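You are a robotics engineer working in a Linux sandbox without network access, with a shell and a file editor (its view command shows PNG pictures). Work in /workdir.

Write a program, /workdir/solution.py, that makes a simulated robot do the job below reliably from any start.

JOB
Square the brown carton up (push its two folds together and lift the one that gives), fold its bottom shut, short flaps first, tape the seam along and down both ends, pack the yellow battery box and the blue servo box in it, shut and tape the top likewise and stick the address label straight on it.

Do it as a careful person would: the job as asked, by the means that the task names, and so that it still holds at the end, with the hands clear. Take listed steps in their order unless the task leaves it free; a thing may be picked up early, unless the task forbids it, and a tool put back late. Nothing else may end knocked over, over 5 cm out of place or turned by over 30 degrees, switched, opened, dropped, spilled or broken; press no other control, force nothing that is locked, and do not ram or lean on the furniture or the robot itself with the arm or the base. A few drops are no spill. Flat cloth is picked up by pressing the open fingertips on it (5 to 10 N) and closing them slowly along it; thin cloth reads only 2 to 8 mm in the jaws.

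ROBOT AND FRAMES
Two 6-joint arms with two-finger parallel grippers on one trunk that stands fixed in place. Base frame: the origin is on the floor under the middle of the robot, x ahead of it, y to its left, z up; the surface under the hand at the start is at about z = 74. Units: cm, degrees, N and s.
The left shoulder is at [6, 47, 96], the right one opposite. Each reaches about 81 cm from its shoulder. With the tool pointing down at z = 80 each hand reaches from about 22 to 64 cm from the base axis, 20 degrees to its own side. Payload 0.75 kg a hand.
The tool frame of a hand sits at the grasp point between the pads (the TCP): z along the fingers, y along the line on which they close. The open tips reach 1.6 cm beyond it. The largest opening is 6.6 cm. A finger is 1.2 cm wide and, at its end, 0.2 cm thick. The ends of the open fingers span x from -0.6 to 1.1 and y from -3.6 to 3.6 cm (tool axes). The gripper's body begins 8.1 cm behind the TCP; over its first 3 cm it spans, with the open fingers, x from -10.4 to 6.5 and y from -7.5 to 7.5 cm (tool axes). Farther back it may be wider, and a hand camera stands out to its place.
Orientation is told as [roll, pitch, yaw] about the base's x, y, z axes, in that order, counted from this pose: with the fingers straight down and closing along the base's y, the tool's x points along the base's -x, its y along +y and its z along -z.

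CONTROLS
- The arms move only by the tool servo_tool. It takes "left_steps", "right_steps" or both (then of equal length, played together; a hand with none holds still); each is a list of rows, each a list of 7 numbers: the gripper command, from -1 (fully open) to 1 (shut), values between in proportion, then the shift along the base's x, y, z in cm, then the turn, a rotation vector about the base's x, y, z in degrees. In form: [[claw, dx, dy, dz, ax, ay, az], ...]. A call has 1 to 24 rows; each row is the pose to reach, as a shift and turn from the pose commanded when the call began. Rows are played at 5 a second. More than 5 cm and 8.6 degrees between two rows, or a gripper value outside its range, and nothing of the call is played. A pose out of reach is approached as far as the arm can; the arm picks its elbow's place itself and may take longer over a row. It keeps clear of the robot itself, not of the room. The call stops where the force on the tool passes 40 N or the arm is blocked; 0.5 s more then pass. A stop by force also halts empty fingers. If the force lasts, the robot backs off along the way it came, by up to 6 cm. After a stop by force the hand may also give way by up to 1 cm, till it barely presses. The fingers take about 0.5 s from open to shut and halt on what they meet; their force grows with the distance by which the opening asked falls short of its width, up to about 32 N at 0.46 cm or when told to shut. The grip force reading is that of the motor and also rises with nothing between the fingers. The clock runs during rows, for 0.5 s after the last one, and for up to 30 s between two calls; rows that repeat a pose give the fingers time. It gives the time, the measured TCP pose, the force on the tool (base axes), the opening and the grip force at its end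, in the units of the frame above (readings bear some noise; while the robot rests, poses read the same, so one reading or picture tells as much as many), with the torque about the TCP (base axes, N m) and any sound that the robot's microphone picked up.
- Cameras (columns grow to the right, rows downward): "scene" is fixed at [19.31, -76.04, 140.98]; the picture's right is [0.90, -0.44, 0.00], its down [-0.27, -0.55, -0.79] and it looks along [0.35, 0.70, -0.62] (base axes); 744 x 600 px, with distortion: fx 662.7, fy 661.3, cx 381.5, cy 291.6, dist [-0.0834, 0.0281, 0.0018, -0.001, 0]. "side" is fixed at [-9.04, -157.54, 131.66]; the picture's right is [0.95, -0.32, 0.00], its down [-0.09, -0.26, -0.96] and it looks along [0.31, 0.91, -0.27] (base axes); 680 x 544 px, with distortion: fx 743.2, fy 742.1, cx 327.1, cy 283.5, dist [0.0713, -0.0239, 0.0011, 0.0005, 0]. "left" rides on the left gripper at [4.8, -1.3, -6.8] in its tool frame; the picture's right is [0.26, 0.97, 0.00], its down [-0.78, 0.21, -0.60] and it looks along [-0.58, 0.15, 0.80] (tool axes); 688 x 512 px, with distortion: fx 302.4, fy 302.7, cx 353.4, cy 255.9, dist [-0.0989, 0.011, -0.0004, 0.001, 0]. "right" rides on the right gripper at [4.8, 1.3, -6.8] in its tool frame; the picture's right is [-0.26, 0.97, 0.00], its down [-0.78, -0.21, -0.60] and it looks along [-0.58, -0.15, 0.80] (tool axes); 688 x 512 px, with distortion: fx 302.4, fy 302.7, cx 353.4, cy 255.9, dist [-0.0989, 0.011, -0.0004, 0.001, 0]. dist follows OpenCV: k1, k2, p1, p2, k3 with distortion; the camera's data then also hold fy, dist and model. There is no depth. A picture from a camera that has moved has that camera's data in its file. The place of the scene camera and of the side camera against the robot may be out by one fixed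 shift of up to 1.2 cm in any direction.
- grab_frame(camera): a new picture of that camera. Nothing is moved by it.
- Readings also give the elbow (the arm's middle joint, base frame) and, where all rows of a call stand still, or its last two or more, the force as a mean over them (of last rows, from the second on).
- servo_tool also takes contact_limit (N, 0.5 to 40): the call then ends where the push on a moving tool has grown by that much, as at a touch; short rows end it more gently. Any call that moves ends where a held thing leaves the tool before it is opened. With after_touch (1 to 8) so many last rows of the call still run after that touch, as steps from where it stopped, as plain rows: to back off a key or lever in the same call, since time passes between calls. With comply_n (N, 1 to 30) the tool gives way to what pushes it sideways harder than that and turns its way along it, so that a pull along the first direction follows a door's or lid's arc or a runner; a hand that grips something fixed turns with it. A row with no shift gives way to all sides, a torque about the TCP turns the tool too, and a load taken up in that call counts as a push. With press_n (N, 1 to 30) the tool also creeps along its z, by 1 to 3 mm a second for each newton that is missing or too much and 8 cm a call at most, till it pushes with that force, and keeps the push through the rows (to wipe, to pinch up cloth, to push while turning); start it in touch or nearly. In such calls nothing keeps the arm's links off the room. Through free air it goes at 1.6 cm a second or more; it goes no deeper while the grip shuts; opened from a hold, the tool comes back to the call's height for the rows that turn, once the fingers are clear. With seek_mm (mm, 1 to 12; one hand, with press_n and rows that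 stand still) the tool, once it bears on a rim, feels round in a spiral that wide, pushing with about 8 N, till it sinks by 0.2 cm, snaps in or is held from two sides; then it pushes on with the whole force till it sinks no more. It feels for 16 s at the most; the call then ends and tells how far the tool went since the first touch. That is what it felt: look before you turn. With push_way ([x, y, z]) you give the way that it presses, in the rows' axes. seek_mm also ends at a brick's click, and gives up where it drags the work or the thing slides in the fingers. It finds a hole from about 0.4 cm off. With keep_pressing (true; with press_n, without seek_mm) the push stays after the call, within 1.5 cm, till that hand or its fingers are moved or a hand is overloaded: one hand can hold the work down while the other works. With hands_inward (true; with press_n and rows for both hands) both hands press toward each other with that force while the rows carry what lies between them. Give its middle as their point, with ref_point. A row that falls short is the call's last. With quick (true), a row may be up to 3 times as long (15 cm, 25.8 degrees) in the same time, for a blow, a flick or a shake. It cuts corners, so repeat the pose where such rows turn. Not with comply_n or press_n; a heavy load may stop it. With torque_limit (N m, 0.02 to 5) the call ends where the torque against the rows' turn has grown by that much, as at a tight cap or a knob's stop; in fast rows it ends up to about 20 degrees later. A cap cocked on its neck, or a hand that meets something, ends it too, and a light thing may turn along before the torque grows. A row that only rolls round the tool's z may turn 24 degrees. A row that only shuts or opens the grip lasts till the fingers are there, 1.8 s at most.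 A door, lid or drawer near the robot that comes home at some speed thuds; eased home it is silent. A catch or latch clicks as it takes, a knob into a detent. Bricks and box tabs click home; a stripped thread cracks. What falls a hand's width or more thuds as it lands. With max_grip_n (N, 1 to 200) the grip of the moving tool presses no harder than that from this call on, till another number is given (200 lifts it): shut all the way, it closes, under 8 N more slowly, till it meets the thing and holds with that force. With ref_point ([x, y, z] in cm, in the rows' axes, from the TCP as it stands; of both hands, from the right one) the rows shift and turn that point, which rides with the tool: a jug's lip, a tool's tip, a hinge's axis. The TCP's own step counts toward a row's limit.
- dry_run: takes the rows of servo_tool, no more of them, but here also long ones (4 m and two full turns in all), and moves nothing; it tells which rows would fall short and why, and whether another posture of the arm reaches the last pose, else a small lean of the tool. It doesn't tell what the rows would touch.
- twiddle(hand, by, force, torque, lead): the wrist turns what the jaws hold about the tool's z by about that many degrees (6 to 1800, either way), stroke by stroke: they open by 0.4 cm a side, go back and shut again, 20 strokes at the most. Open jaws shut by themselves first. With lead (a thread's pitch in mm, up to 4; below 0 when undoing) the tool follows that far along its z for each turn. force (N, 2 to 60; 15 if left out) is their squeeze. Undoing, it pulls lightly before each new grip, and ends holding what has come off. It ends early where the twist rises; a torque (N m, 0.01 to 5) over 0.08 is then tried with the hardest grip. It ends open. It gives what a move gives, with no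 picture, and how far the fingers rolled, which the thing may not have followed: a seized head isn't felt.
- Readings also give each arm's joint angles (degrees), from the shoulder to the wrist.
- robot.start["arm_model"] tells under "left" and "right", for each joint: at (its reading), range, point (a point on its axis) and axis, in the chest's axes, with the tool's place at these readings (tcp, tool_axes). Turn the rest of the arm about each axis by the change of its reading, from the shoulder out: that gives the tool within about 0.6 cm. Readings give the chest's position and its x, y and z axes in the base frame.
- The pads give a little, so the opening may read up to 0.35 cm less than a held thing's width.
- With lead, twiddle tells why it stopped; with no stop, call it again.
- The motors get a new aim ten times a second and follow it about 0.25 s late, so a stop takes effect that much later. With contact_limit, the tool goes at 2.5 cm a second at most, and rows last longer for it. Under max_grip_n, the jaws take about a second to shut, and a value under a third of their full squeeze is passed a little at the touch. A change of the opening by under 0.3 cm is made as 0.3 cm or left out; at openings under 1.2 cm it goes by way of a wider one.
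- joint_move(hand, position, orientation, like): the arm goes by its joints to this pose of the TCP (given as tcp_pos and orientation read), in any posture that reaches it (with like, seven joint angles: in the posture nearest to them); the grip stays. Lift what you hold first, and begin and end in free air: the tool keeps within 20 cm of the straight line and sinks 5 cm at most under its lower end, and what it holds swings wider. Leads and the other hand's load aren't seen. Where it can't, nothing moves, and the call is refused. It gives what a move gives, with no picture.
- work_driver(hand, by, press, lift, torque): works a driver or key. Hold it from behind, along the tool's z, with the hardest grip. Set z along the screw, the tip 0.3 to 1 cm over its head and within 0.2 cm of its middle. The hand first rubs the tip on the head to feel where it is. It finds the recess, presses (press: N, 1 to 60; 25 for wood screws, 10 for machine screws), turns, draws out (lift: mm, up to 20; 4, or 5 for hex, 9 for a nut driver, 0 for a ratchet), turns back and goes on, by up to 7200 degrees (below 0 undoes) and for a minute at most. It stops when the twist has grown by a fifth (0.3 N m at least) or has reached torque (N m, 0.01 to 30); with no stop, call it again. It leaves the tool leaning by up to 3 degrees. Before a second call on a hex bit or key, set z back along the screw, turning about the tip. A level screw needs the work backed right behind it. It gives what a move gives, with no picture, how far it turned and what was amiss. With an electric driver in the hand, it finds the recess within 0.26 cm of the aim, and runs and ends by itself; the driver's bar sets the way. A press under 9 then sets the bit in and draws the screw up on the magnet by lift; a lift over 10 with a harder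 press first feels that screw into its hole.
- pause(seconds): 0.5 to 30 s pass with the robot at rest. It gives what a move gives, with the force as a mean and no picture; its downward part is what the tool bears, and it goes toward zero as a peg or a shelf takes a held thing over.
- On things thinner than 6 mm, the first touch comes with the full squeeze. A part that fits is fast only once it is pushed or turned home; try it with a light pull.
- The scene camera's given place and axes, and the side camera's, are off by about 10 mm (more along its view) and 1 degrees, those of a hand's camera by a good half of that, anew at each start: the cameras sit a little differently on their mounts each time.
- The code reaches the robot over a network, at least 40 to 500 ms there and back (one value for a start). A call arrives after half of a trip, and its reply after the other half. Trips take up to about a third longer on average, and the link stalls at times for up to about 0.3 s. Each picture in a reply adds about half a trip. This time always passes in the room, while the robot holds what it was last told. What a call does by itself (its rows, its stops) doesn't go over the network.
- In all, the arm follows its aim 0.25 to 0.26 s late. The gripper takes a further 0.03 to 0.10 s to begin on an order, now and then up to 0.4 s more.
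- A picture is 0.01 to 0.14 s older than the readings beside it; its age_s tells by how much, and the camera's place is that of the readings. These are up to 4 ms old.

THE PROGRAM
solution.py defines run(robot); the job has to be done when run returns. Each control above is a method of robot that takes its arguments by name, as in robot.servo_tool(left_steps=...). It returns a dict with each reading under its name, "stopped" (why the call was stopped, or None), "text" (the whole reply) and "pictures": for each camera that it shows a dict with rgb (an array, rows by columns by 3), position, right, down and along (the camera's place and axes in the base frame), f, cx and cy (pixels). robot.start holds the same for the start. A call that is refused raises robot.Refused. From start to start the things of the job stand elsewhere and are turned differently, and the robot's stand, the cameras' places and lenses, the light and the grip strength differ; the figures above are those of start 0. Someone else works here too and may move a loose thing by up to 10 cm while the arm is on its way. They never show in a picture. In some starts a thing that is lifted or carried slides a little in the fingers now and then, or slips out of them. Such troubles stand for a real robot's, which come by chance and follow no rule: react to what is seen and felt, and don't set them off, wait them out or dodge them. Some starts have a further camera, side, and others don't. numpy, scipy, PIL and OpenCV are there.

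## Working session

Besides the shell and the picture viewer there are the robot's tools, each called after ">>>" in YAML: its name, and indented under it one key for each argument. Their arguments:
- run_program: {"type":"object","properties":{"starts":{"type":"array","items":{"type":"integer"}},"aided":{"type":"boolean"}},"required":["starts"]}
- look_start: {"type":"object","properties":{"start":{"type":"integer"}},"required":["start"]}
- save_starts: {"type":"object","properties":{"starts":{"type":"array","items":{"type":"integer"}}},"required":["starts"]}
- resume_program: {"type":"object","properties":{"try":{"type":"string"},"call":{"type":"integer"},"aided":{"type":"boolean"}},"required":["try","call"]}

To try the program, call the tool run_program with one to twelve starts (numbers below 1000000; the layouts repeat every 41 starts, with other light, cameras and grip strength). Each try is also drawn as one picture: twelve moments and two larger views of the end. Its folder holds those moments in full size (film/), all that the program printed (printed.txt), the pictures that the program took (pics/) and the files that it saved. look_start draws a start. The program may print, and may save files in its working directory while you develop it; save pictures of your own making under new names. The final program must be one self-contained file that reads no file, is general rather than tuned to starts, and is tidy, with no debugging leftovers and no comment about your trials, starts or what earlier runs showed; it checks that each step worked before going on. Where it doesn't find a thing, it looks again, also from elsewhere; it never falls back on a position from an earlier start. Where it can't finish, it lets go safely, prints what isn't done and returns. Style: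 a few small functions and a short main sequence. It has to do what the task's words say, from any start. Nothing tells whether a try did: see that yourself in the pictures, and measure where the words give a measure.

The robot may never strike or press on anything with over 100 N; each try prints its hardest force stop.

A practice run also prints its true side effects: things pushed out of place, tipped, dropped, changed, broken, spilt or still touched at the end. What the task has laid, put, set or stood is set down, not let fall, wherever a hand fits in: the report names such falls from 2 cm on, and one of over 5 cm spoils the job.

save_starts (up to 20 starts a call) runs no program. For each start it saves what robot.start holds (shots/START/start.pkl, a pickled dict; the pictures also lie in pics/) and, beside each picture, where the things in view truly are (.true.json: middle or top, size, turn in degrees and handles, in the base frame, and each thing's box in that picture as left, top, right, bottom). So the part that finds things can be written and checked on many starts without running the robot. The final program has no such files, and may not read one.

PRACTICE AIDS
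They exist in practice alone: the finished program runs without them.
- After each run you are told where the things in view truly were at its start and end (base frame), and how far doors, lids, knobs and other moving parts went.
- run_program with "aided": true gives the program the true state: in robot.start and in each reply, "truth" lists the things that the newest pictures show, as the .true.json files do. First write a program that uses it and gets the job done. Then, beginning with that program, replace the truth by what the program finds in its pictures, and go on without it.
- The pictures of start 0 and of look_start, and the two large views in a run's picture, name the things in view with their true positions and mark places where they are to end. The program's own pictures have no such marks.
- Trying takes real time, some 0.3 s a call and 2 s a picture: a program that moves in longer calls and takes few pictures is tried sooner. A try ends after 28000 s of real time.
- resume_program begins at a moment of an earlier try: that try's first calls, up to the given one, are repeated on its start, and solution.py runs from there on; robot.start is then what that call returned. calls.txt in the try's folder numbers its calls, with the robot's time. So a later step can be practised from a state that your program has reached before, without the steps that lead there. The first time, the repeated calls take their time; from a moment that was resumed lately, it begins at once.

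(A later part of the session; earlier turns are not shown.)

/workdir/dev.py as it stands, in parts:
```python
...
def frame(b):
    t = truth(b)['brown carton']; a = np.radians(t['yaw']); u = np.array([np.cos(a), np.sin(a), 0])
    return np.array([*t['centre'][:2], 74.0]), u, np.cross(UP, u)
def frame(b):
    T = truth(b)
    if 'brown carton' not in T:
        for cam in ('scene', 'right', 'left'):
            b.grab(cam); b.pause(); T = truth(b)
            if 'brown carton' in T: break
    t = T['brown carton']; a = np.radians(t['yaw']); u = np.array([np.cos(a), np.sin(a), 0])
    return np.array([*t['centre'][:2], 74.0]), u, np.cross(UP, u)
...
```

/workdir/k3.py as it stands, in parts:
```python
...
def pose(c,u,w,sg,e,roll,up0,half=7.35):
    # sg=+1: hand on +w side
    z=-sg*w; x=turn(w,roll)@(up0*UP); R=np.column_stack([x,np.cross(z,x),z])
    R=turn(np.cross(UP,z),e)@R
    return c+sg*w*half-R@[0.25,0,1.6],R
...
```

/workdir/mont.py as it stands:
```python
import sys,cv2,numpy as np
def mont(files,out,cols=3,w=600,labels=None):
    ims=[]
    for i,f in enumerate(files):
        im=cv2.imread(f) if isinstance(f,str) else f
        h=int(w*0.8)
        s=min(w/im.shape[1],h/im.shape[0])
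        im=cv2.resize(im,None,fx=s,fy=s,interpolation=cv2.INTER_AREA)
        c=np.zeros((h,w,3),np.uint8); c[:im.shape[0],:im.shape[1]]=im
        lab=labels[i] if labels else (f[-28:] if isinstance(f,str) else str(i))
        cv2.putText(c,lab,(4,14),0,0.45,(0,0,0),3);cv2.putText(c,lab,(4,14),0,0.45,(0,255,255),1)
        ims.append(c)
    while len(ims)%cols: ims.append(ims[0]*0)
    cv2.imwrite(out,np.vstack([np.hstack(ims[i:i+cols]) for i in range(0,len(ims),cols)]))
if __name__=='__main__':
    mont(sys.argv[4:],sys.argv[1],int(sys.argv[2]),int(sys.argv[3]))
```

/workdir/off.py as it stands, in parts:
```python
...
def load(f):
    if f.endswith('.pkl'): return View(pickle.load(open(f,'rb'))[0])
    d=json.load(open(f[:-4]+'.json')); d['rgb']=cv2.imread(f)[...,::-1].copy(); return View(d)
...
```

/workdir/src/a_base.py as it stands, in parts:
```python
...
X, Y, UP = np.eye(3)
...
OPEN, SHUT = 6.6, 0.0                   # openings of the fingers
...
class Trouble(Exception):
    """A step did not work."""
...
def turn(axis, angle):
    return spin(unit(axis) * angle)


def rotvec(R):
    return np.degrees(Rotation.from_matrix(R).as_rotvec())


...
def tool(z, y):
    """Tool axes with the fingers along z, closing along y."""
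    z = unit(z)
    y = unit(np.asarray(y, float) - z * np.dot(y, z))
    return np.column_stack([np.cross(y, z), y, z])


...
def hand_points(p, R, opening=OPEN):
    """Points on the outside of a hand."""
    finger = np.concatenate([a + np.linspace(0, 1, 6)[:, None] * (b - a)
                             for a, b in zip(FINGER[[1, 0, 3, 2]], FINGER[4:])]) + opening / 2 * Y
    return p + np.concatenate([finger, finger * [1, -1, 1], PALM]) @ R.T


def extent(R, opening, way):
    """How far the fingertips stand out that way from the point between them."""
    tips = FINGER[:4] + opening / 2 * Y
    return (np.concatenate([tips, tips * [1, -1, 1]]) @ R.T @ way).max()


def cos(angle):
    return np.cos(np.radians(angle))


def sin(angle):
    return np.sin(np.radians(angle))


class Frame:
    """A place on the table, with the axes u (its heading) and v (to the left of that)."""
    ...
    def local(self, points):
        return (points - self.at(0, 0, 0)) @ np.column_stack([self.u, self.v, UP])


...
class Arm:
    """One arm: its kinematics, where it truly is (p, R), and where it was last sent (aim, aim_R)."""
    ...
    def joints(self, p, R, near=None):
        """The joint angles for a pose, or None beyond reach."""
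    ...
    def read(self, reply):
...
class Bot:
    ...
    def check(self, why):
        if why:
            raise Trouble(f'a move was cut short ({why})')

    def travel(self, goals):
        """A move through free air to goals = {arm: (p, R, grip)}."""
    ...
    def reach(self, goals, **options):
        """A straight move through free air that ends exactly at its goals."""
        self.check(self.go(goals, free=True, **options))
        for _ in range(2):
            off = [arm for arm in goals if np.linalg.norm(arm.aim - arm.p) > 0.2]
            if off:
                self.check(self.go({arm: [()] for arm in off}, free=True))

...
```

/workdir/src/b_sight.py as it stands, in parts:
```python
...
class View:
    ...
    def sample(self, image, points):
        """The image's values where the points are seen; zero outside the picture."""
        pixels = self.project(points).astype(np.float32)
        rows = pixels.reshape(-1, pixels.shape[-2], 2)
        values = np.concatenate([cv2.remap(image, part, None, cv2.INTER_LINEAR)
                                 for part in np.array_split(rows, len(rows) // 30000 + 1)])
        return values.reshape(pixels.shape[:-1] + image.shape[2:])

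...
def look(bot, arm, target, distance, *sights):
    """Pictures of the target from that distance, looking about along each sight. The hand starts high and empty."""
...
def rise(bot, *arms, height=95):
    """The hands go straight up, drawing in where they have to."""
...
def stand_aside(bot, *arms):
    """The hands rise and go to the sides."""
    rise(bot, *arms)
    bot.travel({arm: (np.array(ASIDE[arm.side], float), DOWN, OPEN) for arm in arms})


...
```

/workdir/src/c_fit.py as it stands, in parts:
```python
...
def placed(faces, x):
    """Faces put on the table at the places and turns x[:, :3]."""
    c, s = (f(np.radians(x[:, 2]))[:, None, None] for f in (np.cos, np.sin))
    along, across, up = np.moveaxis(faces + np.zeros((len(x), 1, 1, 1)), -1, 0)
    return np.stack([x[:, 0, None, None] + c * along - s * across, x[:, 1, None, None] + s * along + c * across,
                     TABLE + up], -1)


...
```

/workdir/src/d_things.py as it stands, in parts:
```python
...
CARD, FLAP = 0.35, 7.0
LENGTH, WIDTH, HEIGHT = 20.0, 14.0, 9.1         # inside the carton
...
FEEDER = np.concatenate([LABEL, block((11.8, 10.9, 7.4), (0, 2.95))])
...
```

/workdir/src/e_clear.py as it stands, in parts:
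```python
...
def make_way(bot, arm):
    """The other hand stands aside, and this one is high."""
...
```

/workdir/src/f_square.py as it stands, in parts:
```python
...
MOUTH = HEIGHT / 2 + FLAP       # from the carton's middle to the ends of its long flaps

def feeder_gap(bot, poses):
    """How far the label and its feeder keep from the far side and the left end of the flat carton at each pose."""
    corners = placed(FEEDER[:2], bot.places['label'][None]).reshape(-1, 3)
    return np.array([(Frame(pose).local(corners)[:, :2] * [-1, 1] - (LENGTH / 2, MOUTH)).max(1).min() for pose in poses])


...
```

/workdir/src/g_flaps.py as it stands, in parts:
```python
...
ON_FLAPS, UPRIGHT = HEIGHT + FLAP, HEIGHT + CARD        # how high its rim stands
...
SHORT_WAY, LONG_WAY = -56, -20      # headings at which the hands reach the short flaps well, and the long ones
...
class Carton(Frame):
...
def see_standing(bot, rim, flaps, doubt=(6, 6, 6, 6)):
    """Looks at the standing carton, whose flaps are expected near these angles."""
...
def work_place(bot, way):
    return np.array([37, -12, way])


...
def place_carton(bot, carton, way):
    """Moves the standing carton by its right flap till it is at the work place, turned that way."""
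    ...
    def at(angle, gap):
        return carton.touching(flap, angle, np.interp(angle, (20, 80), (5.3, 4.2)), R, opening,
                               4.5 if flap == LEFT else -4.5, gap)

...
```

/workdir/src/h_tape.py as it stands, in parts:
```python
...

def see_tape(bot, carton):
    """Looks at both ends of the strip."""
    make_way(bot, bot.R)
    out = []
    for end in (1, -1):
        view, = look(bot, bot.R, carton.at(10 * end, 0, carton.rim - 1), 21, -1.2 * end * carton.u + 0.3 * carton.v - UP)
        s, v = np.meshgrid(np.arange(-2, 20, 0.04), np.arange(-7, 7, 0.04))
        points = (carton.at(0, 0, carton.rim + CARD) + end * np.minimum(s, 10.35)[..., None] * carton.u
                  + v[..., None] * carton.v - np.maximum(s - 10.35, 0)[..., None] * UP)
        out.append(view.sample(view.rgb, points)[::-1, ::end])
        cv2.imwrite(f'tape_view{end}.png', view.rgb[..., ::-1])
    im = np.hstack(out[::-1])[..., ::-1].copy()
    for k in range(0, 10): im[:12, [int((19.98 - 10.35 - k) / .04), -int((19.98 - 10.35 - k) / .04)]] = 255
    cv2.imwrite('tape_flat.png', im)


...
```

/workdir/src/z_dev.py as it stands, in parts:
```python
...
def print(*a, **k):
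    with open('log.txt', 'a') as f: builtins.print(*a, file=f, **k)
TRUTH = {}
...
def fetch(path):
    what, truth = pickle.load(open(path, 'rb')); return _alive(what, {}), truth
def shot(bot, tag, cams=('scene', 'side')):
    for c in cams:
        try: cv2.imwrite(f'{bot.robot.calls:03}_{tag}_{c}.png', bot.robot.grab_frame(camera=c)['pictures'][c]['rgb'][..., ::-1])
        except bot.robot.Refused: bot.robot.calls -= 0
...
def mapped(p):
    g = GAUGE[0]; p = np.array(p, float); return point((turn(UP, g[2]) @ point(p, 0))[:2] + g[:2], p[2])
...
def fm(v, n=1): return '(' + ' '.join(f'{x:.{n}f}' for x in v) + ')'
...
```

```bash
cd /workdir && cat src/z_dev.py; cat e.py b.sh l.sh m.sh o.py; cat e_flip.py
```

```text
# ---------------------------------------------------------------- development helpers
import pickle, os, builtins, time, traceback, io
np.set_printoptions(precision=2, suppress=True, linewidth=200)
def print(*a, **k):
    with open('log.txt', 'a') as f: builtins.print(*a, file=f, **k)
TRUTH = {}
class Spy:
    def __init__(s, robot, calls=0):
        s.r, s.calls, s.start, s.Refused = robot, calls, robot.start, robot.Refused; s.see(robot.start); s.time = 0
    def see(s, r):
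        for t in r.get('truth') or []: TRUTH[t['name'].replace('brown carton ', '')] = dict(t, call=s.calls)
    def __getattr__(s, name):
        def f(**kw):
            s.calls += 1; r = getattr(s.r, name)(**kw); s.see(r); s.time = r.get('time_s', s.time)
            more = [l[:160] for l in r['text'].split('\n') if 'heard' in l or 'reach' in l or 'left the' in l or 'slid' in l]
            if r.get('stopped') or more: print(f'    ![{s.calls}]', (r.get('stopped') or '')[:90], *more)
            return r
        return f
def _plain(o, memo):
    """program objects as plain data"""
    if isinstance(o, Spy): return None
    if type(o).__name__ in ('Arm', 'Bot', 'View', 'Job', 'Carton', 'Thing', 'Frame'):
        if id(o) not in memo:
            memo[id(o)] = d = {'__c': type(o).__name__}
            d.update({k: _plain(v, memo) for k, v in o.__dict__.items() if k not in ('cache', 'reply')})
        return memo[id(o)]
    if isinstance(o, dict): return {k: _plain(v, memo) for k, v in o.items()}
    if isinstance(o, (list, tuple)): return type(o)(_plain(v, memo) for v in o)
    return o
def _alive(o, memo):
    if isinstance(o, dict) and '__c' in o:
        if id(o) not in memo:
            memo[id(o)] = x = object.__new__(globals()[o['__c']])
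            x.__dict__.update({k: _alive(v, memo) for k, v in o.items() if k != '__c'}); x.cache = {}
        return memo[id(o)]
    if isinstance(o, dict): return {k: _alive(v, memo) for k, v in o.items()}
    if isinstance(o, (list, tuple)): return type(o)(_alive(v, memo) for v in o)
    return o
def keep(tag, what):
    k = len([f for f in os.listdir('.') if f.endswith('.pk')])
    pickle.dump((_plain(what, {}), TRUTH), open(f'{k:02}_{tag}.pk', 'wb'))
def fetch(path):
    what, truth = pickle.load(open(path, 'rb')); return _alive(what, {}), truth
def shot(bot, tag, cams=('scene', 'side')):
    for c in cams:
        try: cv2.imwrite(f'{bot.robot.calls:03}_{tag}_{c}.png', bot.robot.grab_frame(camera=c)['pictures'][c]['rgb'][..., ::-1])
        except bot.robot.Refused: bot.robot.calls -= 0
def draw(v, faces, im=None):
    im = v.rgb[..., ::-1].copy() if im is None else im
    for f in faces:
        for a, b in zip(f, np.roll(f, -1, 0)):
            P = a + np.linspace(0, 1, max(2, int(np.linalg.norm(b - a) * 2)))[:, None] * (b - a)
            for u in v.project(P)[~hidden(v.p, P, faces)]: cv2.circle(im, tuple(np.round(u * 8).astype(int)), 6, (0, 160, 0), -1, cv2.LINE_AA, 3)
    return im
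def tpose(name, T=None):
    t = (T or TRUTH).get(name); return None if t is None else np.array([*t['centre'][:2], t['yaw']])
NAMES = {'carton': 'brown carton', 'gun': 'red tape gun', 'label': 'address label', 'yellow': 'yellow battery box', 'blue': 'blue servo box'}
GAUGE = [np.zeros(3)]
def mapped(p):
    g = GAUGE[0]; p = np.array(p, float); return point((turn(UP, g[2]) @ point(p, 0))[:2] + g[:2], p[2])
def gauge(bot):
    ns = [n for n in NAMES if bot.places[n] is not None and NAMES[n] in TRUTH]
    def res(g):
        GAUGE[0] = g; return np.concatenate([(mapped(TRUTH[NAMES[n]]['centre']) - bot.places[n])[:2] for n in ns])
    if ns:
        r = least_squares(res, np.zeros(3), loss='soft_l1', f_scale=0.3); GAUGE[0] = bot.gauge = r.x; print('gauge', r.x, ns, r.fun)
def versus(name, pose):
    t = TRUTH.get(NAMES[name])
    if t: print('   seen', name, pose, 'err', (pose - mapped(t['centre']))[:2], round(wrap(pose[2] - t['yaw'] - GAUGE[0][2], 180), 1), 'z', t['centre'][2])
def fm(v, n=1): return '(' + ' '.join(f'{x:.{n}f}' for x in v) + ')'
def tr(bot, tag=''):
    s = f'[{bot.robot.calls}] {tag}'; F = Frame(bot.places.get('carton', (0, 0, 0)))
    for a in bot.arms:
        if a.p[2] < 99 and abs(a.p[1]) < 40: s += f' {a.side[0].upper()}{fm(F.local(a.p))} lag{fm(F.local(a.aim) - F.local(a.p))} F{fm(F.local(a.force) - F.local(0 * UP), 0)}'
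    for n, t in sorted(TRUTH.items()):
        if 'now' in t and abs(t['now']) > 0.9 and n not in ('back wall', 'right wall'): s += f' {"".join(w[0] for w in n.split())}={t["now"]:.0f}'
    t = TRUTH.get('brown carton')
    if t: s += f' C{fm(mapped(t["centre"]))} {t["yaw"] + GAUGE[0][2]:.0f} t{t.get("tilt")}'
    print(s)
def glob_(p):
    import glob; return sorted(glob.glob(p))[-1]
def ck(bot, tag):
    bot.pause(); bot.calls = bot.robot.calls; keep(f'ck_{tag}_T{bot.robot.time:.1f}', bot); print('CKPT', tag, 'call', bot.calls, 'time', bot.robot.time)
def main(robot, *fs, after=None):
    if robot.start['time_s'] < 1: bot = Bot(Spy(robot))
    else:
        import glob
        c = [(abs(float(f.split('_T')[-1][:-3]) - robot.start['time_s']), f) for f in glob.glob('/workdir/runs/*/*_ck_*_T*.pk')]
        def miss(f): return sum(np.abs(a.q - np.delete(robot.start[a.side + '_joint angles'], 2)).sum() for a in fetch(f)[0].arms)
        path = min([f for d, f in sorted(c)[:6]], key=miss); print('from', path, robot.start['time_s'], miss(path))
        bot, T = fetch(path); TRUTH.update(T); bot.robot = Spy(robot, bot.calls); GAUGE[0] = getattr(bot, 'gauge', np.zeros(3)); bot.reply = robot.start
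        for a in bot.arms:
            if not hasattr(a, 'busy'): a.busy = False
        tag = after or path.split('_ck_')[1].split('_T')[0]; names = [f.__name__ for f in fs]
        if tag in names: fs = fs[names.index(tag) + 1:]
    for f in fs:
        print('==', f.__name__); t0 = time.process_time()
        try: f(bot)
        except Exception as e:
            print('FAILED', repr(e)[:90], [l.split('line ')[-1] for l in traceback.format_exc().split('\n') if 'line ' in l][1:] if isinstance(e, Trouble) else traceback.format_exc()); tr(bot); shot(bot, 'fail', ('scene', 'side', 'left', 'right')); return False
        ck(bot, f.__name__)
    return True
def peek(bot, tag=''):
    """fresh truth"""
    bot.robot.grab_frame(camera='scene'); tr(bot, tag)
def gt(bot, tag=''):
    """the gun's roller: aimed, by the hand's pose and by the truth"""
    bot.robot.grab_frame(camera='scene'); c, R = bot.carton, bot.R
    t = TRUTH['red tape gun']; A, r = in_hand(getattr(bot, 'seat', SEAT), ROLLER); top = np.array([0, 0, c.rim + CARD]); G0 = R.R @ A
    def res(x):
        G = spin(x) @ G0; return np.r_[(G @ [-9.33, -1.66, 0] - mapped(t['handles'][0]) + mapped(t['centre'])) / 0.07, (np.degrees(np.arccos(G[2, 2])) - t['tilt']) / 0.4, wrap(bearing(G[:, 0]) - t['yaw'] - GAUGE[0][2]) * np.hypot(*G[:2, 0]) / 0.4, x / 5]
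    x = least_squares(res, np.zeros(3)).x; true = mapped(t['centre']) + spin(x) @ G0 @ (ROLLER * [1, 1, 0])
    walls = [TRUTH[n] for n in ('left wall', 'right wall')]
    print(f'[{bot.robot.calls}] {tag} aim{fm(c.local(R.aim + R.aim_R @ r) - top)} hand{fm(c.local(R.p + R.R @ r) - top)} true{fm(c.local(true) - top)} rot{fm(G0.T @ x, 0)} F{fm(c.local(R.force) - c.local(0 * UP), 0)} w {R.width} q{fm(R.q[3:], 0)} C{fm(c.local(mapped(np.mean([w["centre"] for w in walls], 0)))[:2])} {wrap(TRUTH["brown carton"]["yaw"] + GAUGE[0][2] - c.pose[2], 180):.0f}',
          *[f'{TRUTH[n]["now"]:.0f}' for n in sorted(TRUTH) if n.startswith(('front', 'back')) and 'flap' in n])
def run(robot):
    main(robot, take_stock, park_gun, park_boxes, bring_carton, start_carton, squeeze, squeeze2, standup, shorts, shorts2, turned, longs, gun_up, taped, gun_down, checked)
#!/bin/bash
cd /workdir; cat src/[a-y]_*.py src/z_dev.py "$@" > solution.py; python3 -c "import solution"
#!/bin/bash
# l.sh [n] : print the last run's logs
cd /workdir; n=${1:-$(ls runs | sort -V | tail -1 | cut -d_ -f1)}; for d in runs/${n}_*; do echo "### $d"; grep -v -E "${SKIP:-^NOTHING}" $d/log.txt | cut -c1-${CUT:-220} | tail -n ${N:-200}; done
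#!/bin/bash
# m.sh cols width pattern... : montage of the last run's pictures
cd /workdir; rm -f v/a.png; d=${D:-runs/$(ls runs | sort -V | tail -1)}; c=$1; w=$2; shift 2; f=""; for p in "$@"; do f="$f $(ls $d/*$p*.png 2>/dev/null)"; done; python3 mont.py v/a.png $c $w $f
import glob,sys,json
exec(''.join(open(f).read() for f in sorted(glob.glob('/workdir/src/?_*.py')))); print=builtins.print
def clamp(m, w, sg, e, roll, half):
    z = -sg * w; x = turn(w, roll) @ UP; R = np.column_stack([x, np.cross(z, x), z])
    R = turn(R[:, 1], -e * np.sign(x[2])) @ R
    return m + sg * w * half - R @ [0, 0, 1.6], R
def run(robot):
    b = Bot(robot); L, R = b.L, b.R
    restore(b, '060_start13/ck_a.pkl'); b.grab('side'); b.pause()
    c, u, w = body(b); u = -u; w = -w
    off = {a: [np.zeros(3), np.eye(3)] for a in (L, R)}
    def both(z, e, roll, half):
        m = np.array([c[0], c[1], z]); return {L: clamp(m, w, 1, e, roll, half), R: clamp(m, w, -1, e, roll, half)}
    def go(*pts, fix=False, **k):
        ps = [both(*p) for p in pts]; b.go({a: [(p[a][0] + off[a][0], off[a][1] @ p[a][1]) for p in ps] for a in (L, R)}, **k)
        err = {a: (a.p + 1.6 * a.R[:, 2] - ps[-1][a][0] - 1.6 * ps[-1][a][1][:, 2], rotvec(a.R @ ps[-1][a][1].T)) for a in (L, R)}
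        if fix:
            for a in (L, R):
                d = -err[a][0]; off[a][0] = off[a][0] + 0.8 * (d - w * (d @ w)); off[a][1] = ps[-1][a][1] @ a.R.T @ off[a][1]
        T = truth(b); t = T['brown carton']
        print(b.calls, np.round(pts[-1], 1), *[np.round(v, 1) for a in (L, R) for v in err[a]], 'F', round(L.force @ w), round(R.force @ w), t['centre'], T['back wall']['centre'], t['yaw'], t['tilt'])
    b.go({a: [(a.aim_p + UP * max(0, 100 - a.aim_p[2]),)] for a in (L, R)})
    b.travel({a: (*p, OPEN) for a, p in both(99, 8, 15, 11).items()})
    go((85.6, 8, 15, 10), free=True); half = 8.0
    while half > 6.3:
        go((85.6, 8, 15, half), step=0.6)
        if (L.force - R.force) @ w / 2 > 13: break
        half -= 0.3
    go((88, 8, 15, half), step=1, fix=True); go((95, 0, 15, half), step=1.5, fix=True); snap(b, 'b', ['side'])
    for r in (-30, -75, -120, -165): go((95, 0, r + 22, half), (95, 0, r, half), fix=True)
    go((84, 10, -165, half), step=1.5, fix=True); snap(b, 'e', ['side'])
    go((80.3, 10, -165, half), step=0.7); snap(b, 'f', ['side']); go((79.8, 20, -165, half + 0.3), step=0.7)
    off = {a: [np.zeros(3), np.eye(3)] for a in (L, R)}
    go((80.5, 25, -165, 10), step=0.7); go((98, 25, -165, 13), free=True); tr(b, 'end'); ckpt(b, 'a')
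```

>>> resume_program:
  try: "096_start38"
  call: 539
  aided: true

```text
start 38: the program ran to its end; ended at 1124 s after 9 calls; force stops 0; side effects: none; picture: runs/097_start38/film.png
truly, at the start (base frame, cm): brown carton middle [39.0, 0.8, 74.2], turned -100.0 degrees; yellow battery box middle [49.6, 15.2, 75.7], turned -89.0 degrees; brown carton inside top [35.1, 1.5, 81.3], turned -100.0 degrees; blue servo box middle [59.3, -1.3, 75.4], turned 58.0 degrees; address label middle [58.0, 18.0, 81.5], turned -90.0 degrees; brown carton back wall middle [36.6, -13.0, 75.1], turned to 178.0 degrees (shut 90.0, open 0.0); brown carton back bottom flap middle [28.6, -11.6, 75.1], turned to 0.0 degrees (shut 90.0, open 0.0); brown carton right wall middle [36.0, -16.0, 74.4], turned to 2.0 degrees (shut 90.0, open 0.0); brown carton right bottom flap middle [28.4, -14.6, 74.4], turned to -0.0 degrees (shut 90.0, open 0.0); brown carton back top flap middle [44.6, -14.4, 75.1], turned to 0.0 degrees (shut 90.0, open 0.0); brown carton right top flap middle [43.7, -17.3, 74.4], turned to -0.0 degrees (shut 90.0, open 0.0); brown carton front bottom flap middle [31.0, 2.2, 74.2], turned to 0.0 degrees (shut 90.0, open 0.0); brown carton left wall middle [39.5, 3.7, 74.8], turned to 2.0 degrees (shut 90.0, open 0.0); brown carton left bottom flap middle [31.9, 5.1, 74.8], turned to 0.0 degrees (shut 90.0, open 0.0); brown carton front top flap middle [47.0, -0.6, 74.2], turned to 0.0 degrees (shut 90.0, open 0.0); brown carton left top flap middle [47.2, 2.4, 74.8], turned to 0.0 degrees (shut 90.0, open 0.0)
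truly, at the end (base frame, cm): brown carton middle [34.2, -18.7, 85.6], turned -20.0 degrees; yellow battery box middle [46.9, -43.2, 75.7], turned 179.0 degrees; brown carton inside top [36.7, -11.9, 89.6], turned -20.0 degrees; blue servo box middle [34.3, -43.3, 75.4], turned 180.0 degrees; address label middle [58.0, 18.0, 81.5], turned -90.0 degrees; brown carton left bottom flap middle [30.7, -9.9, 89.2], turned to 100.1 degrees (shut 90.0, open 0.0); brown carton left wall middle [27.5, -8.5, 85.6], turned to 87.3 degrees (shut 90.0, open 0.0); brown carton front bottom flap middle [35.5, -15.3, 90.2], turned to 90.6 degrees (shut 90.0, open 0.0); brown carton back bottom flap middle [38.6, -8.8, 90.2], turned to 90.5 degrees (shut 90.0, open 0.0); brown carton left top flap middle [27.5, -8.5, 77.9], turned to 0.0 degrees (shut 90.0, open 0.0); brown carton back wall middle [39.8, -5.4, 85.6], turned to 92.7 degrees (shut 90.0, open 0.0); brown carton right bottom flap middle [43.3, -14.2, 89.4], turned to 97.0 degrees (shut 90.0, open 0.0); brown carton front top flap middle [34.3, -18.5, 77.5], turned to 2.0 degrees (shut 90.0, open 0.0); brown carton back top flap middle [39.8, -5.4, 77.5], turned to 0.1 degrees (shut 90.0, open 0.0); brown carton right wall middle [46.6, -15.6, 85.6], turned to 87.3 degrees (shut 90.0, open 0.0); brown carton right top flap middle [46.6, -15.6, 77.9], turned to 0.0 degrees (shut 90.0, open 0.0)
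truly, parts that move: brown carton back wall turns from 90 (shut) to 0 (open) degrees: 178 at the start, 92.7 to 178 on the way, 92.7 at the end; brown carton back bottom flap turns from 90 (shut) to 0 (open) degrees: 0 at the start, 0 to 90.6 on the way, 90.5 at the end; brown carton right wall turns from 90 (shut) to 0 (open) degrees: 2 at the start, 2 to 87.3 on the way, 87.3 at the end; brown carton right bottom flap turns from 90 (shut) to 0 (open) degrees: -0 at the start, -0 to 102.5 on the way, 97 at the end; brown carton back top flap turns from 90 (shut) to 0 (open) degrees: 0 at the start, -3 to 0.3 on the way, 0.1 at the end; brown carton right top flap turns from 90 (shut) to 0 (open) degrees: -0 at the start, -0 to -0 on the way, 0 at the end; brown carton front bottom flap turns from 90 (shut) to 0 (open) degrees: 0 at the start, 0 to 90.9 on the way, 90.6 at the end; brown carton left wall turns from 90 (shut) to 0 (open) degrees: 2 at the start, 2 to 87.3 on the way, 87.3 at the end
```

```bash
cd /workdir && ./l.sh; ./m.sh 2 640 tape_; ls runs/097_start38
```

```text
### runs/097_start38
from /workdir/runs/096_start38/04_ck_gun_down_T1102.4.pk 1102.4 0.0
== checked
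CKPT checked call 548 time 1124.4
00_look.pk
01_look.pk
02_ck_checked_T1124.4.pk
calls.txt
film
film.png
log.txt
pics
printed.txt
solution.py
tape_flat.png
tape_view-1.png
tape_view1.png
```

View /workdir/v/a.png

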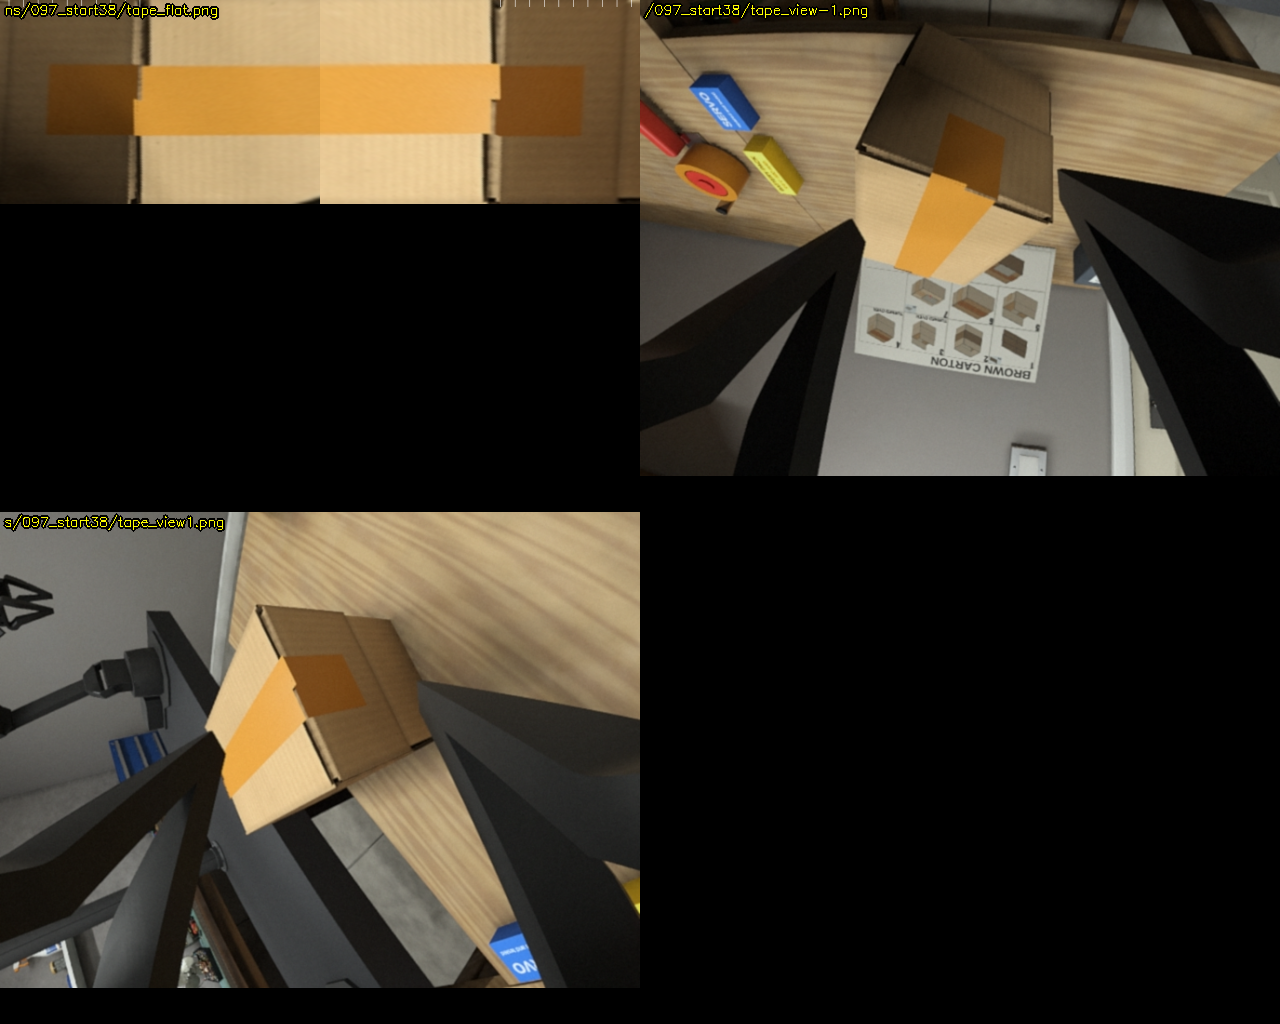

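```bash
cd /workdir
python3 - <<'E'
import re
s=open('src/h_tape.py').read()
s=s[:s.index('def see_tape')]+'''def tape_leg(bot, carton, end):
    """How far down an end of the carton the strip runs unbroken from the middle of the seam."""
    make_way(bot, bot.R)
    view, = look(bot, bot.R, carton.at(end * LENGTH / 2, 0, carton.rim - 1), 21,
                 0.3 * carton.v - 1.2 * end * carton.u - UP)
    down, v = np.meshgrid(np.r_[-10:-1:0.25, 1:8:0.25], (-5, -4.5, -4, 4, 4.5, 5, -1, -0.5, 0, 0.5, 1))
    points = (carton.at(end * (LENGTH / 2 + CARD), 0, carton.rim + CARD) + v[..., None] * carton.v
              + end * np.minimum(down, 0)[..., None] * carton.u - np.maximum(down, 0)[..., None] * UP)
    colour = np.log(view.sample(cv2.GaussianBlur(view.rgb, (0, 0), 1), points) + 8.0)
    warmth = colour[..., 0] - colour[..., 2]
    step = ndimage.median_filter(np.median(warmth[6:], 0) - np.median(warmth[:6], 0), 5)
    print('   tape', end, step[::3])  #DEV
    return down[0, step < 0.15].min(initial=8)


def checked(bot):
    print('legs', [tape_leg(bot, bot.carton, end) for end in (1, -1)])
'''
open('src/h_tape.py','w').write(s)
s=open('src/f_square.py').read()
s=s.replace('''def feeder_gap(bot, poses):
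    """How far the label and its feeder keep from the far side and the left end of the flat carton at each pose."""
    corners = placed(FEEDER[:2], bot.places['label'][None]).reshape(-1, 3)
    return np.array([(Frame(pose).local(corners)[:, :2] * [-1, 1] - (LENGTH / 2, MOUTH)).max(1).min() for pose in poses])
''','''def feeder_corners(bot, pose):
    """Where the corners of the label and its feeder are, seen from a pose."""
    return Frame(pose).local(placed(FEEDER[:2], bot.places['label'][None]).reshape(-1, 3))[:, :2]


def feeder_gap(bot, poses):
    """How far the label and its feeder keep from the far side and the left end of the flat carton at each pose."""
    return np.array([(feeder_corners(bot, pose) * [-1, 1] - (LENGTH / 2, MOUTH)).max(1).min() for pose in poses])
''')
open('src/f_square.py','w').write(s)
open('src/i_pack.py','w').write('''

# ---------------------------------------------------------------- turning the carton over and packing it

def clamping(bot, frame, height, half, lean, roll):
    """Both hands' poses with their open fingertips that far from a middle, rolled about the line between them."""
    goals = {}
    for arm, out in ((bot.L, frame.v), (bot.R, -frame.v)):
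        R = tool(-out, np.cross(turn(frame.v, roll) @ UP, out)) @ turn(Y, -lean * np.sign(cos(roll)))
        goals[arm] = frame.at(0, 0, height) + (half + extent(R, OPEN, -out)) * out, R, OPEN
    return goals


def turn_over(bot, carton):
    """Both hands take the carton by its long walls and roll it, low over the table, onto its taped bottom."""
    def go(*stops, **options):
        poses = [clamping(bot, *stop) for stop in stops]
        bot.check(bot.go({arm: [goals[arm] for goals in poses] for arm in bot.arms}, **options))
        ct(bot, stops[-1])  #DEV

    def clear_height(angle):
        return max(13, 1.5 + (LENGTH / 2 + 1 - shift * np.sign(sin(angle))) * abs(sin(angle))
                   + (height if cos(angle) > 0 else ON_FLAPS - height + 1) * abs(cos(angle)))

    u, v = feeder_corners(bot, carton.pose).T
    shift, height = np.clip(u[v < 30].min(initial=9) - 4.5, -4.5, 0), 10.3
    start = Frame(np.r_[carton.at(shift, 0, 0)[:2], carton.pose[2]])
    end = Frame((min(36, feeder_corners(bot, (0, 0, 0))[:, 0].min() - 9.5), -14, 0))
    rise(bot, *bot.arms, height=99)
    bot.travel(clamping(bot, start, 24, 10.5, 8, 0))
    bot.reach({arm: [goal] for arm, goal in clamping(bot, start, height, 9, 8, 0).items()})
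    for half in np.arange(7.2, 5.5, -0.25):
        go((start, height, half, 8, 0), step=0.6)
        if (bot.L.force - bot.R.force) @ carton.v / 2 > 13:
            break
    else:
        raise Trouble('the carton is not between the hands')
    go((start, 12, half, 8, 0), (end, 13, half, 0, 0), step=1, sweep=3)
    for angles in ((10, 20, 30, 45), (60, 75, 90), (105, 120, 135), (150, 165, 180)):  #DEV
        go(*[(end, clear_height(a), half, 0, ROLL_WAY * a) for a in angles], step=1.5)
    low = UPRIGHT + FLAP - height
    shot(bot, 'rolled', ('side',))  #DEV
    go((end, low + 2, half, 10, 180), (end, low, half, 10, 180), step=0.7)
    shot(bot, 'down', ('side',))  #DEV
    go((end, low, 7.6, 14, 180), (end, low + 1, 10, 25, 180), step=0.7)
    go((end, 25, 13, 25, 180), free=True)
    bot.places['carton'] = np.r_[end.at(shift, 0, 0)[:2], 0]


ROLL_WAY = -1


def over(bot):
    turn_over(bot, see_standing(bot, ON_FLAPS, (90, 100, 90, 100), (1, 1, 1, 1)))


def placed_up(bot):
    stand_aside(bot, *bot.arms)
    bot.carton = place_carton(bot, see_standing(bot, UPRIGHT, (0, 0, 0, 0)), SHORT_WAY)
''')
open('src/z_dev.py','a').write('''def ct(bot, stop):
    bot.robot.grab_frame(camera='scene'); F = stop[0]; w = [mapped(TRUTH[n]['centre']) for n in ('brown carton', 'back wall', 'left wall', 'right wall')]
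    print(f'[{bot.robot.calls}]', fm(stop[1:]), *[f'{a.side[0]} lag{fm(F.local(a.aim) - F.local(a.p))} rot{fm(rotvec(a.aim_R @ a.R.T), 0)} F{a.force @ F.v:.0f} q{fm(a.q[3:], 0)}' for a in bot.arms], 'C', fm(F.local(np.mean(w, 0))), 'ends', fm(F.local(w[3]) - F.local(w[2])), 'sides', fm(F.local(w[1]) - F.local(w[0])))
''')
E
cat > t.py <<'E'
exec(open('o.py').read())
class B: pass
b=B(); b.L,b.R=b.arms=Arm('left'),Arm('right')
for way in (1,-1):
  print('way',way)
  for fr,h,half,lean,roll in [((37,-12,-20),24,10.5,8,0),((37,-12,-20),10.3,7,8,0),((32,-15,-20),10.3,7,8,0),((36,-14,0),13,7,0,0),((36,-14,0),16,7,0,45),((36,-14,0),13,7,0,90),((36,-14,0),13,7,0,135),((36,-14,0),13,7,0,180),((33,-14,0),6,7,10,180),((33,-14,0),25,13,25,180)]:
    g=clamping(b,Frame(fr),h,half,lean,way*roll)
    print(fr,h,roll,*[ (a.joints(*g[a][:2]).round(), round(hand_points(*g[a][:2])[:,2].min()-74,1), g[a][1][2,2].round(2)) for a in b.arms])
b2,T=fetch('runs/097_start38/02_ck_checked_T1124.4.pk')
import json
for s in range(41):
    f=glob.glob(f'shots/{s}/pics/*.true.json'); L=None
    for g in f:
        for t in (lambda j: j if isinstance(j,list) else j.get('things',[]))(json.load(open(g))):
            if t['name']=='address label': L=np.array([*t['centre'][:2],t['yaw']])
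    if L is None: continue
    b.places={'label':L}; u,v=feeder_corners(b,(37,-12,-20)).T; u2,v2=feeder_corners(b,(37,-12,-56)).T
    if v.min()<22: print(s,L,'long gap',(np.maximum(u-10.35,v-7.35)).min().round(1),'short gap',(v2-7.35).min().round(1),'umin',u[v<30].min(initial=9).round(1),'xmin',feeder_corners(b,(0,0,0))[:,0].min().round(1))
E
python3 t.py
```

```text
way 1
(37, -12, -20) 24 0 (array([35., 41., 76., 89., 73., 64.]), np.float64(15.2), np.float64(-0.14)) (array([ 14.,  -3., 150., 115.,  66.,  30.]), np.float64(15.2), np.float64(-0.14))
(37, -12, -20) 10.3 0 (array([38., 59., 71., 95., 71., 51.]), np.float64(1.5), np.float64(-0.14)) (array([ 21.,  35., 144., 131.,  81.,   1.]), np.float64(1.5), np.float64(-0.14))
(32, -15, -20) 10.3 0 (array([ 45.,  56.,  77., 101.,  67.,  46.]), np.float64(1.5), np.float64(-0.14)) (array([ 18.,  36., 154., 128.,  88.,  -8.]), np.float64(1.5), np.float64(-0.14))
(36, -14, 0) 13 0 (array([ 47.,  49.,  95., 131.,  64.,  26.]), np.float64(2.6), np.float64(0.0)) (array([  8.,  38., 128.,  98.,  88.,  14.]), np.float64(2.6), np.float64(0.0))
(36, -14, 0) 16 45 (array([ 47.,  44.,  97., 130.,  62.,  74.]), np.float64(7.2), np.float64(0.0)) (array([  8.,  32., 130.,  98.,  87.,  63.]), np.float64(7.2), np.float64(0.0))
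(36, -14, 0) 13 90 (array([ 47.,  49.,  95., 131.,  64., 116.]), np.float64(5.5), np.float64(0.0)) (array([  8.,  38., 128.,  98.,  88., 104.]), np.float64(5.5), np.float64(0.0))
(36, -14, 0) 13 135 (array([ 47.,  49.,  95., 131.,  64., 161.]), np.float64(6.6), np.float64(0.0)) (array([  8.,  38., 128.,  98.,  88., 149.]), np.float64(6.6), np.float64(0.0))
(36, -14, 0) 13 180 (array([  47.,   49.,   95.,  131.,   64., -154.]), np.float64(6.5), np.float64(0.0)) (array([   8.,   38.,  128.,   98.,   88., -166.]), np.float64(6.5), np.float64(0.0))
(33, -14, 0) 6 180 (array([  50.,   52.,   98.,  132.,   58., -158.]), np.float64(1.0), np.float64(-0.17)) (array([  10.,   44.,  132.,   99.,   79., -175.]), np.float64(1.0), np.float64(-0.17))
(33, -14, 0) 25 180 (array([  46.,   15.,  106.,   88.,   39., -109.]), np.float64(22.6), np.float64(-0.42)) (array([   0.,   -5.,  133.,   70.,   75., -125.]), np.float64(22.6), np.float64(-0.42))
way -1
(37, -12, -20) 24 0 (array([35., 41., 76., 89., 73., 64.]), np.float64(15.2), np.float64(-0.14)) (array([ 14.,  -3., 150., 115.,  66.,  30.]), np.float64(15.2), np.float64(-0.14))
(37, -12, -20) 10.3 0 (array([38., 59., 71., 95., 71., 51.]), np.float64(1.5), np.float64(-0.14)) (array([ 21.,  35., 144., 131.,  81.,   1.]), np.float64(1.5), np.float64(-0.14))
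(32, -15, -20) 10.3 0 (array([ 45.,  56.,  77., 101.,  67.,  46.]), np.float64(1.5), np.float64(-0.14)) (array([ 18.,  36., 154., 128.,  88.,  -8.]), np.float64(1.5), np.float64(-0.14))
(36, -14, 0) 13 0 (array([ 47.,  49.,  95., 131.,  64.,  26.]), np.float64(2.6), np.float64(0.0)) (array([  8.,  38., 128.,  98.,  88.,  14.]), np.float64(2.6), np.float64(0.0))
(36, -14, 0) 16 45 (array([ 47.,  44.,  97., 130.,  62., -16.]), np.float64(7.2), np.float64(0.0)) (array([  8.,  32., 130.,  98.,  87., -27.]), np.float64(7.2), np.float64(0.0))
(36, -14, 0) 13 90 (array([ 47.,  49.,  95., 131.,  64., -64.]), np.float64(5.5), np.float64(0.0)) (array([  8.,  38., 128.,  98.,  88., -76.]), np.float64(5.5), np.float64(0.0))
(36, -14, 0) 13 135 (array([  47.,   49.,   95.,  131.,   64., -109.]), np.float64(6.6), np.float64(0.0)) (array([   8.,   38.,  128.,   98.,   88., -121.]), np.float64(6.6), np.float64(0.0))
(36, -14, 0) 13 180 (array([  47.,   49.,   95.,  131.,   64., -154.]), np.float64(6.5), np.float64(0.0)) (array([   8.,   38.,  128.,   98.,   88., -166.]), np.float64(6.5), np.float64(0.0))
(33, -14, 0) 6 180 (array([  50.,   52.,   98.,  132.,   58., -158.]), np.float64(1.0), np.float64(-0.17)) (array([  10.,   44.,  132.,   99.,   79., -175.]), np.float64(1.0), np.float64(-0.17))
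(33, -14, 0) 25 180 (array([  46.,   15.,  106.,   88.,   39., -109.]), np.float64(22.6), np.float64(-0.42)) (array([   0.,   -5.,  133.,   70.,   75., -125.]), np.float64(22.6), np.float64(-0.42))
0 [ 53.6   7.5 -87. ] long gap 10.2 short gap 10.5 umin 2.2 xmin 47.7
5 [ 54.9  -0.8 -88. ] long gap 2.9 short gap 6.9 umin 6.3 xmin 49.1
7 [ 57.6   6.7 -86. ] long gap 10.9 short gap 13.3 umin 6.2 xmin 51.6
9 [ 56.3   8.3 -94. ] long gap 12.0 short gap 13.2 umin 4.7 xmin 50.3
10 [ 53.   8. -90.] long gap 10.5 short gap 10.2 umin 1.5 xmin 47.3
11 [ 63.4   8.4 -90. ] long gap 14.4 short gap 19.1 umin 9.0 xmin 57.7
16 [ 48.7   1.2 -98. ] long gap 2.8 short gap 3.0 umin 0.1 xmin 42.5
17 [  56.8    4.1 -107. ] long gap 8.5 short gap 11.5 umin 7.2 xmin 50.2
20 [ 53.9   8.8 -87. ] long gap 11.6 short gap 11.4 umin 2.0 xmin 48.0
22 [ 50.3  11.3 -70. ] long gap 12.5 short gap 10.3 umin -2.3 xmin 43.6
23 [ 54.8   1.8 -90. ] long gap 5.3 short gap 8.3 umin 5.4 xmin 49.1
25 [ 51.3   7.2 -81. ] long gap 9.2 short gap 8.5 umin 0.0 xmin 45.1
27 [ 58.   8. -90.] long gap 12.2 short gap 14.4 umin 6.2 xmin 52.3
28 [ 59.8   8.1 -81. ] long gap 13.0 short gap 16.0 umin 7.7 xmin 53.6
29 [ 63.4   7.6 -88. ] long gap 13.7 short gap 18.6 umin 9.0 xmin 57.6
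32 [ 58.   8. -90.] long gap 12.2 short gap 14.4 umin 6.2 xmin 52.3
33 [ 62.9   8.1 -87. ] long gap 14.0 short gap 18.5 umin 9.0 xmin 57.0
35 [  54.1    6.7 -108. ] long gap 10.1 short gap 10.8 umin 3.8 xmin 47.5
36 [ 62.2   9.  -88. ] long gap 14.6 short gap 18.4 umin 9.0 xmin 56.4
37 [ 59.    8.9 -97. ] long gap 13.5 short gap 15.8 umin 7.1 xmin 52.9
39 [ 57.7   5.7 -87. ] long gap 10.0 short gap 12.9 umin 6.7 xmin 51.8
```

```bash
cd /workdir && python3 - <<'E'
s=open('src/g_flaps.py').read()
s=s.replace('''    return np.array([37, -12, way])
''','''    """Where both hands work well on the standing carton, clear of the feeder."""
    place = Frame((37, -12, LONG_WAY))
    gap = (feeder_corners(bot, place.pose) - (LENGTH / 2, WIDTH / 2)).max(1).min()
    return np.r_[place.at(0, min(0, gap - 5.5), 0)[:2], way]
''')
open('src/g_flaps.py','w').write(s)
s=open('src/i_pack.py').read()
a=s.index('def clamping'); b=s.index('def over(bot)')
s=s[:a]+'''def clamping(bot, frame, height, half, lean, roll):
    """Both hands' poses with their open fingertips that far from a middle, rolled about the line between them."""
    goals = {}
    for arm, out in ((bot.L, frame.v), (bot.R, -frame.v)):
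        R = tool(-out, np.cross(turn(frame.v, 10 - roll) @ UP, out)) @ turn(Y, -lean * np.sign(cos(roll)))
        goals[arm] = frame.at(0, 0, height) + (half + extent(R, OPEN, -out)) * out, R, OPEN
    return goals


def turn_over(bot, carton):
    """Both hands take the carton by its long walls and roll it, low over the table, onto its taped bottom."""
    def go(*stops, **options):
        poses = [clamping(bot, *stop) for stop in stops]
        bot.check(bot.go({arm: [goals[arm] for goals in poses] for arm in bot.arms}, **options))
        ct(bot, stops[-1])  #DEV

    u, v = feeder_corners(bot, carton.pose).T
    shift, high, low = np.clip(u[v < 28].min(initial=9) - 3, -4, 0), 10.2, UPRIGHT + FLAP - 10.2
    start = Frame(np.r_[carton.at(shift, 0, 0)[:2], carton.pose[2]])
    end = Frame((min(36, feeder_corners(bot, (0, 0, 0))[:, 0].min() - 9.5), -15, 0))
    rise(bot, *bot.arms, height=99)
    bot.travel(clamping(bot, start, 24, 11, 8, 0))
    bot.reach({arm: [goal] for arm, goal in clamping(bot, start, high, 9, 8, 0).items()}, step=1.5)
    for half in np.arange(7.2, 5.5, -0.25):
        go((start, high, half, 8, 0), step=0.6)
        if (bot.L.force - bot.R.force) @ carton.v / 2 > 13:
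            break
    else:
        raise Trouble('the carton is not between the hands')
    go((start, 12, half, 8, 0), step=1, sweep=3)  #DEV
    go((start, 12, half, 8, 0), (end, 14, half, 0, 0), step=1, sweep=3)
    for angles in ((15, 30, 45), (60, 75, 90), (105, 120, 135), (150, 165, 180)):  #DEV
        go(*[(end, np.interp(a, (0, 45, 135, 180), (14, 17, 14, 9)), half, 0, a) for a in angles])
    shot(bot, 'rolled', ('side',))  #DEV
    go((end, low + 1.5, half, 10, 180), (end, low, half, 10, 180), step=0.7)
    shot(bot, 'down', ('side',))  #DEV
    go((end, low, 7.6, 14, 180), (end, low + 1, 10, 25, 180), step=0.7)
    go((end, 25, 13, 25, 180), free=True)
    bot.places['carton'] = np.r_[end.at(shift, 0, 0)[:2], 0]


'''+s[b:]
open('src/i_pack.py','w').write(s)
s=open('e.py').read().replace('gun_down, checked)','gun_down, checked, over, placed_up)')
open('e.py','w').write(s)
E
./b.sh e.py
```

```text
(no output)
```

>>> resume_program:
  try: "096_start38"
  call: 539
  aided: true

```text
start 38: the program ran to its end; ended at 1264 s after 80 calls; force stops 0; side effects: none; picture: runs/098_start38/film.png
truly, at the start (base frame, cm): brown carton middle [39.0, 0.8, 74.2], turned -100.0 degrees; yellow battery box middle [49.6, 15.2, 75.7], turned -89.0 degrees; brown carton inside top [35.1, 1.5, 81.3], turned -100.0 degrees; blue servo box middle [59.3, -1.3, 75.4], turned 58.0 degrees; address label middle [58.0, 18.0, 81.5], turned -90.0 degrees; brown carton back wall middle [36.6, -13.0, 75.1], turned to 178.0 degrees (shut 90.0, open 0.0); brown carton back bottom flap middle [28.6, -11.6, 75.1], turned to 0.0 degrees (shut 90.0, open 0.0); brown carton right wall middle [36.0, -16.0, 74.4], turned to 2.0 degrees (shut 90.0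, open 0.0); brown carton right bottom flap middle [28.4, -14.6, 74.4], turned to -0.0 degrees (shut 90.0, open 0.0); brown carton back top flap middle [44.6, -14.4, 75.1], turned to 0.0 degrees (shut 90.0, open 0.0); brown carton right top flap middle [43.7, -17.3, 74.4], turned to -0.0 degrees (shut 90.0, open 0.0); brown carton front bottom flap middle [31.0, 2.2, 74.2], turned to 0.0 degrees (shut 90.0, open 0.0); brown carton left wall middle [39.5, 3.7, 74.8], turned to 2.0 degrees (shut 90.0, open 0.0); brown carton left bottom flap middle [31.9, 5.1, 74.8], turned to 0.0 degrees (shut 90.0, open 0.0); brown carton front top flap middle [47.0, -0.6, 74.2], turned to 0.0 degrees (shut 90.0, open 0.0); brown carton left top flap middle [47.2, 2.4, 74.8], turned to 0.0 degrees (shut 90.0, open 0.0)
truly, at the end (base frame, cm): brown carton middle [31.6, -16.2, 78.7], turned 124.0 degrees; yellow battery box middle [46.9, -43.2, 75.7], turned 179.0 degrees; brown carton inside top [37.6, -12.3, 74.8], turned 124.0 degrees; blue servo box middle [34.3, -43.3, 75.4], turned 180.0 degrees; address label middle [58.0, 18.0, 81.5], turned -90.0 degrees; brown carton front top flap middle [31.5, -16.3, 86.9], turned to -1.3 degrees (shut 90.0, open 0.0); brown carton right top flap middle [31.7, -3.5, 86.5], turned to 0.0 degrees (shut 90.0, open 0.0); brown carton back top flap middle [43.2, -7.7, 86.9], turned to 0.1 degrees (shut 90.0, open 0.0); brown carton left top flap middle [43.0, -20.5, 86.5], turned to 0.0 degrees (shut 90.0, open 0.0); brown carton right wall middle [31.8, -3.5, 78.7], turned to 87.2 degrees (shut 90.0, open 0.0); brown carton right bottom flap middle [33.8, -6.4, 74.9], turned to 95.5 degrees (shut 90.0, open 0.0); brown carton front bottom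 flap middle [34.6, -14.2, 74.2], turned to 90.5 degrees (shut 90.0, open 0.0); brown carton back wall middle [43.2, -7.7, 78.7], turned to 92.8 degrees (shut 90.0, open 0.0); brown carton left wall middle [43.0, -20.5, 78.7], turned to 87.2 degrees (shut 90.0, open 0.0); brown carton back bottom flap middle [40.2, -9.7, 74.2], turned to 90.5 degrees (shut 90.0, open 0.0); brown carton left bottom flap middle [40.9, -17.6, 75.0], turned to 97.4 degrees (shut 90.0, open 0.0)
truly, parts that move: brown carton back wall turns from 90 (shut) to 0 (open) degrees: 178 at the start, 92.7 to 178 on the way, 92.8 at the end; brown carton back bottom flap turns from 90 (shut) to 0 (open) degrees: 0 at the start, 0 to 90.5 on the way, 90.5 at the end; brown carton right wall turns from 90 (shut) to 0 (open) degrees: 2 at the start, 2 to 87.3 on the way, 87.2 at the end; brown carton right bottom flap turns from 90 (shut) to 0 (open) degrees: -0 at the start, -0 to 97 on the way, 95.5 at the end; brown carton back top flap turns from 90 (shut) to 0 (open) degrees: 0 at the start, 0 to 0.1 on the way, 0.1 at the end; brown carton right top flap turns from 90 (shut) to 0 (open) degrees: -0 at the start, -0 to -0 on the way, 0 at the end; brown carton front bottom flap turns from 90 (shut) to 0 (open) degrees: 0 at the start, 0 to 90.6 on the way, 90.5 at the end; brown carton left wall turns from 90 (shut) to 0 (open) degrees: 2 at the start, 2 to 87.3 on the way, 87.2 at the end
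```

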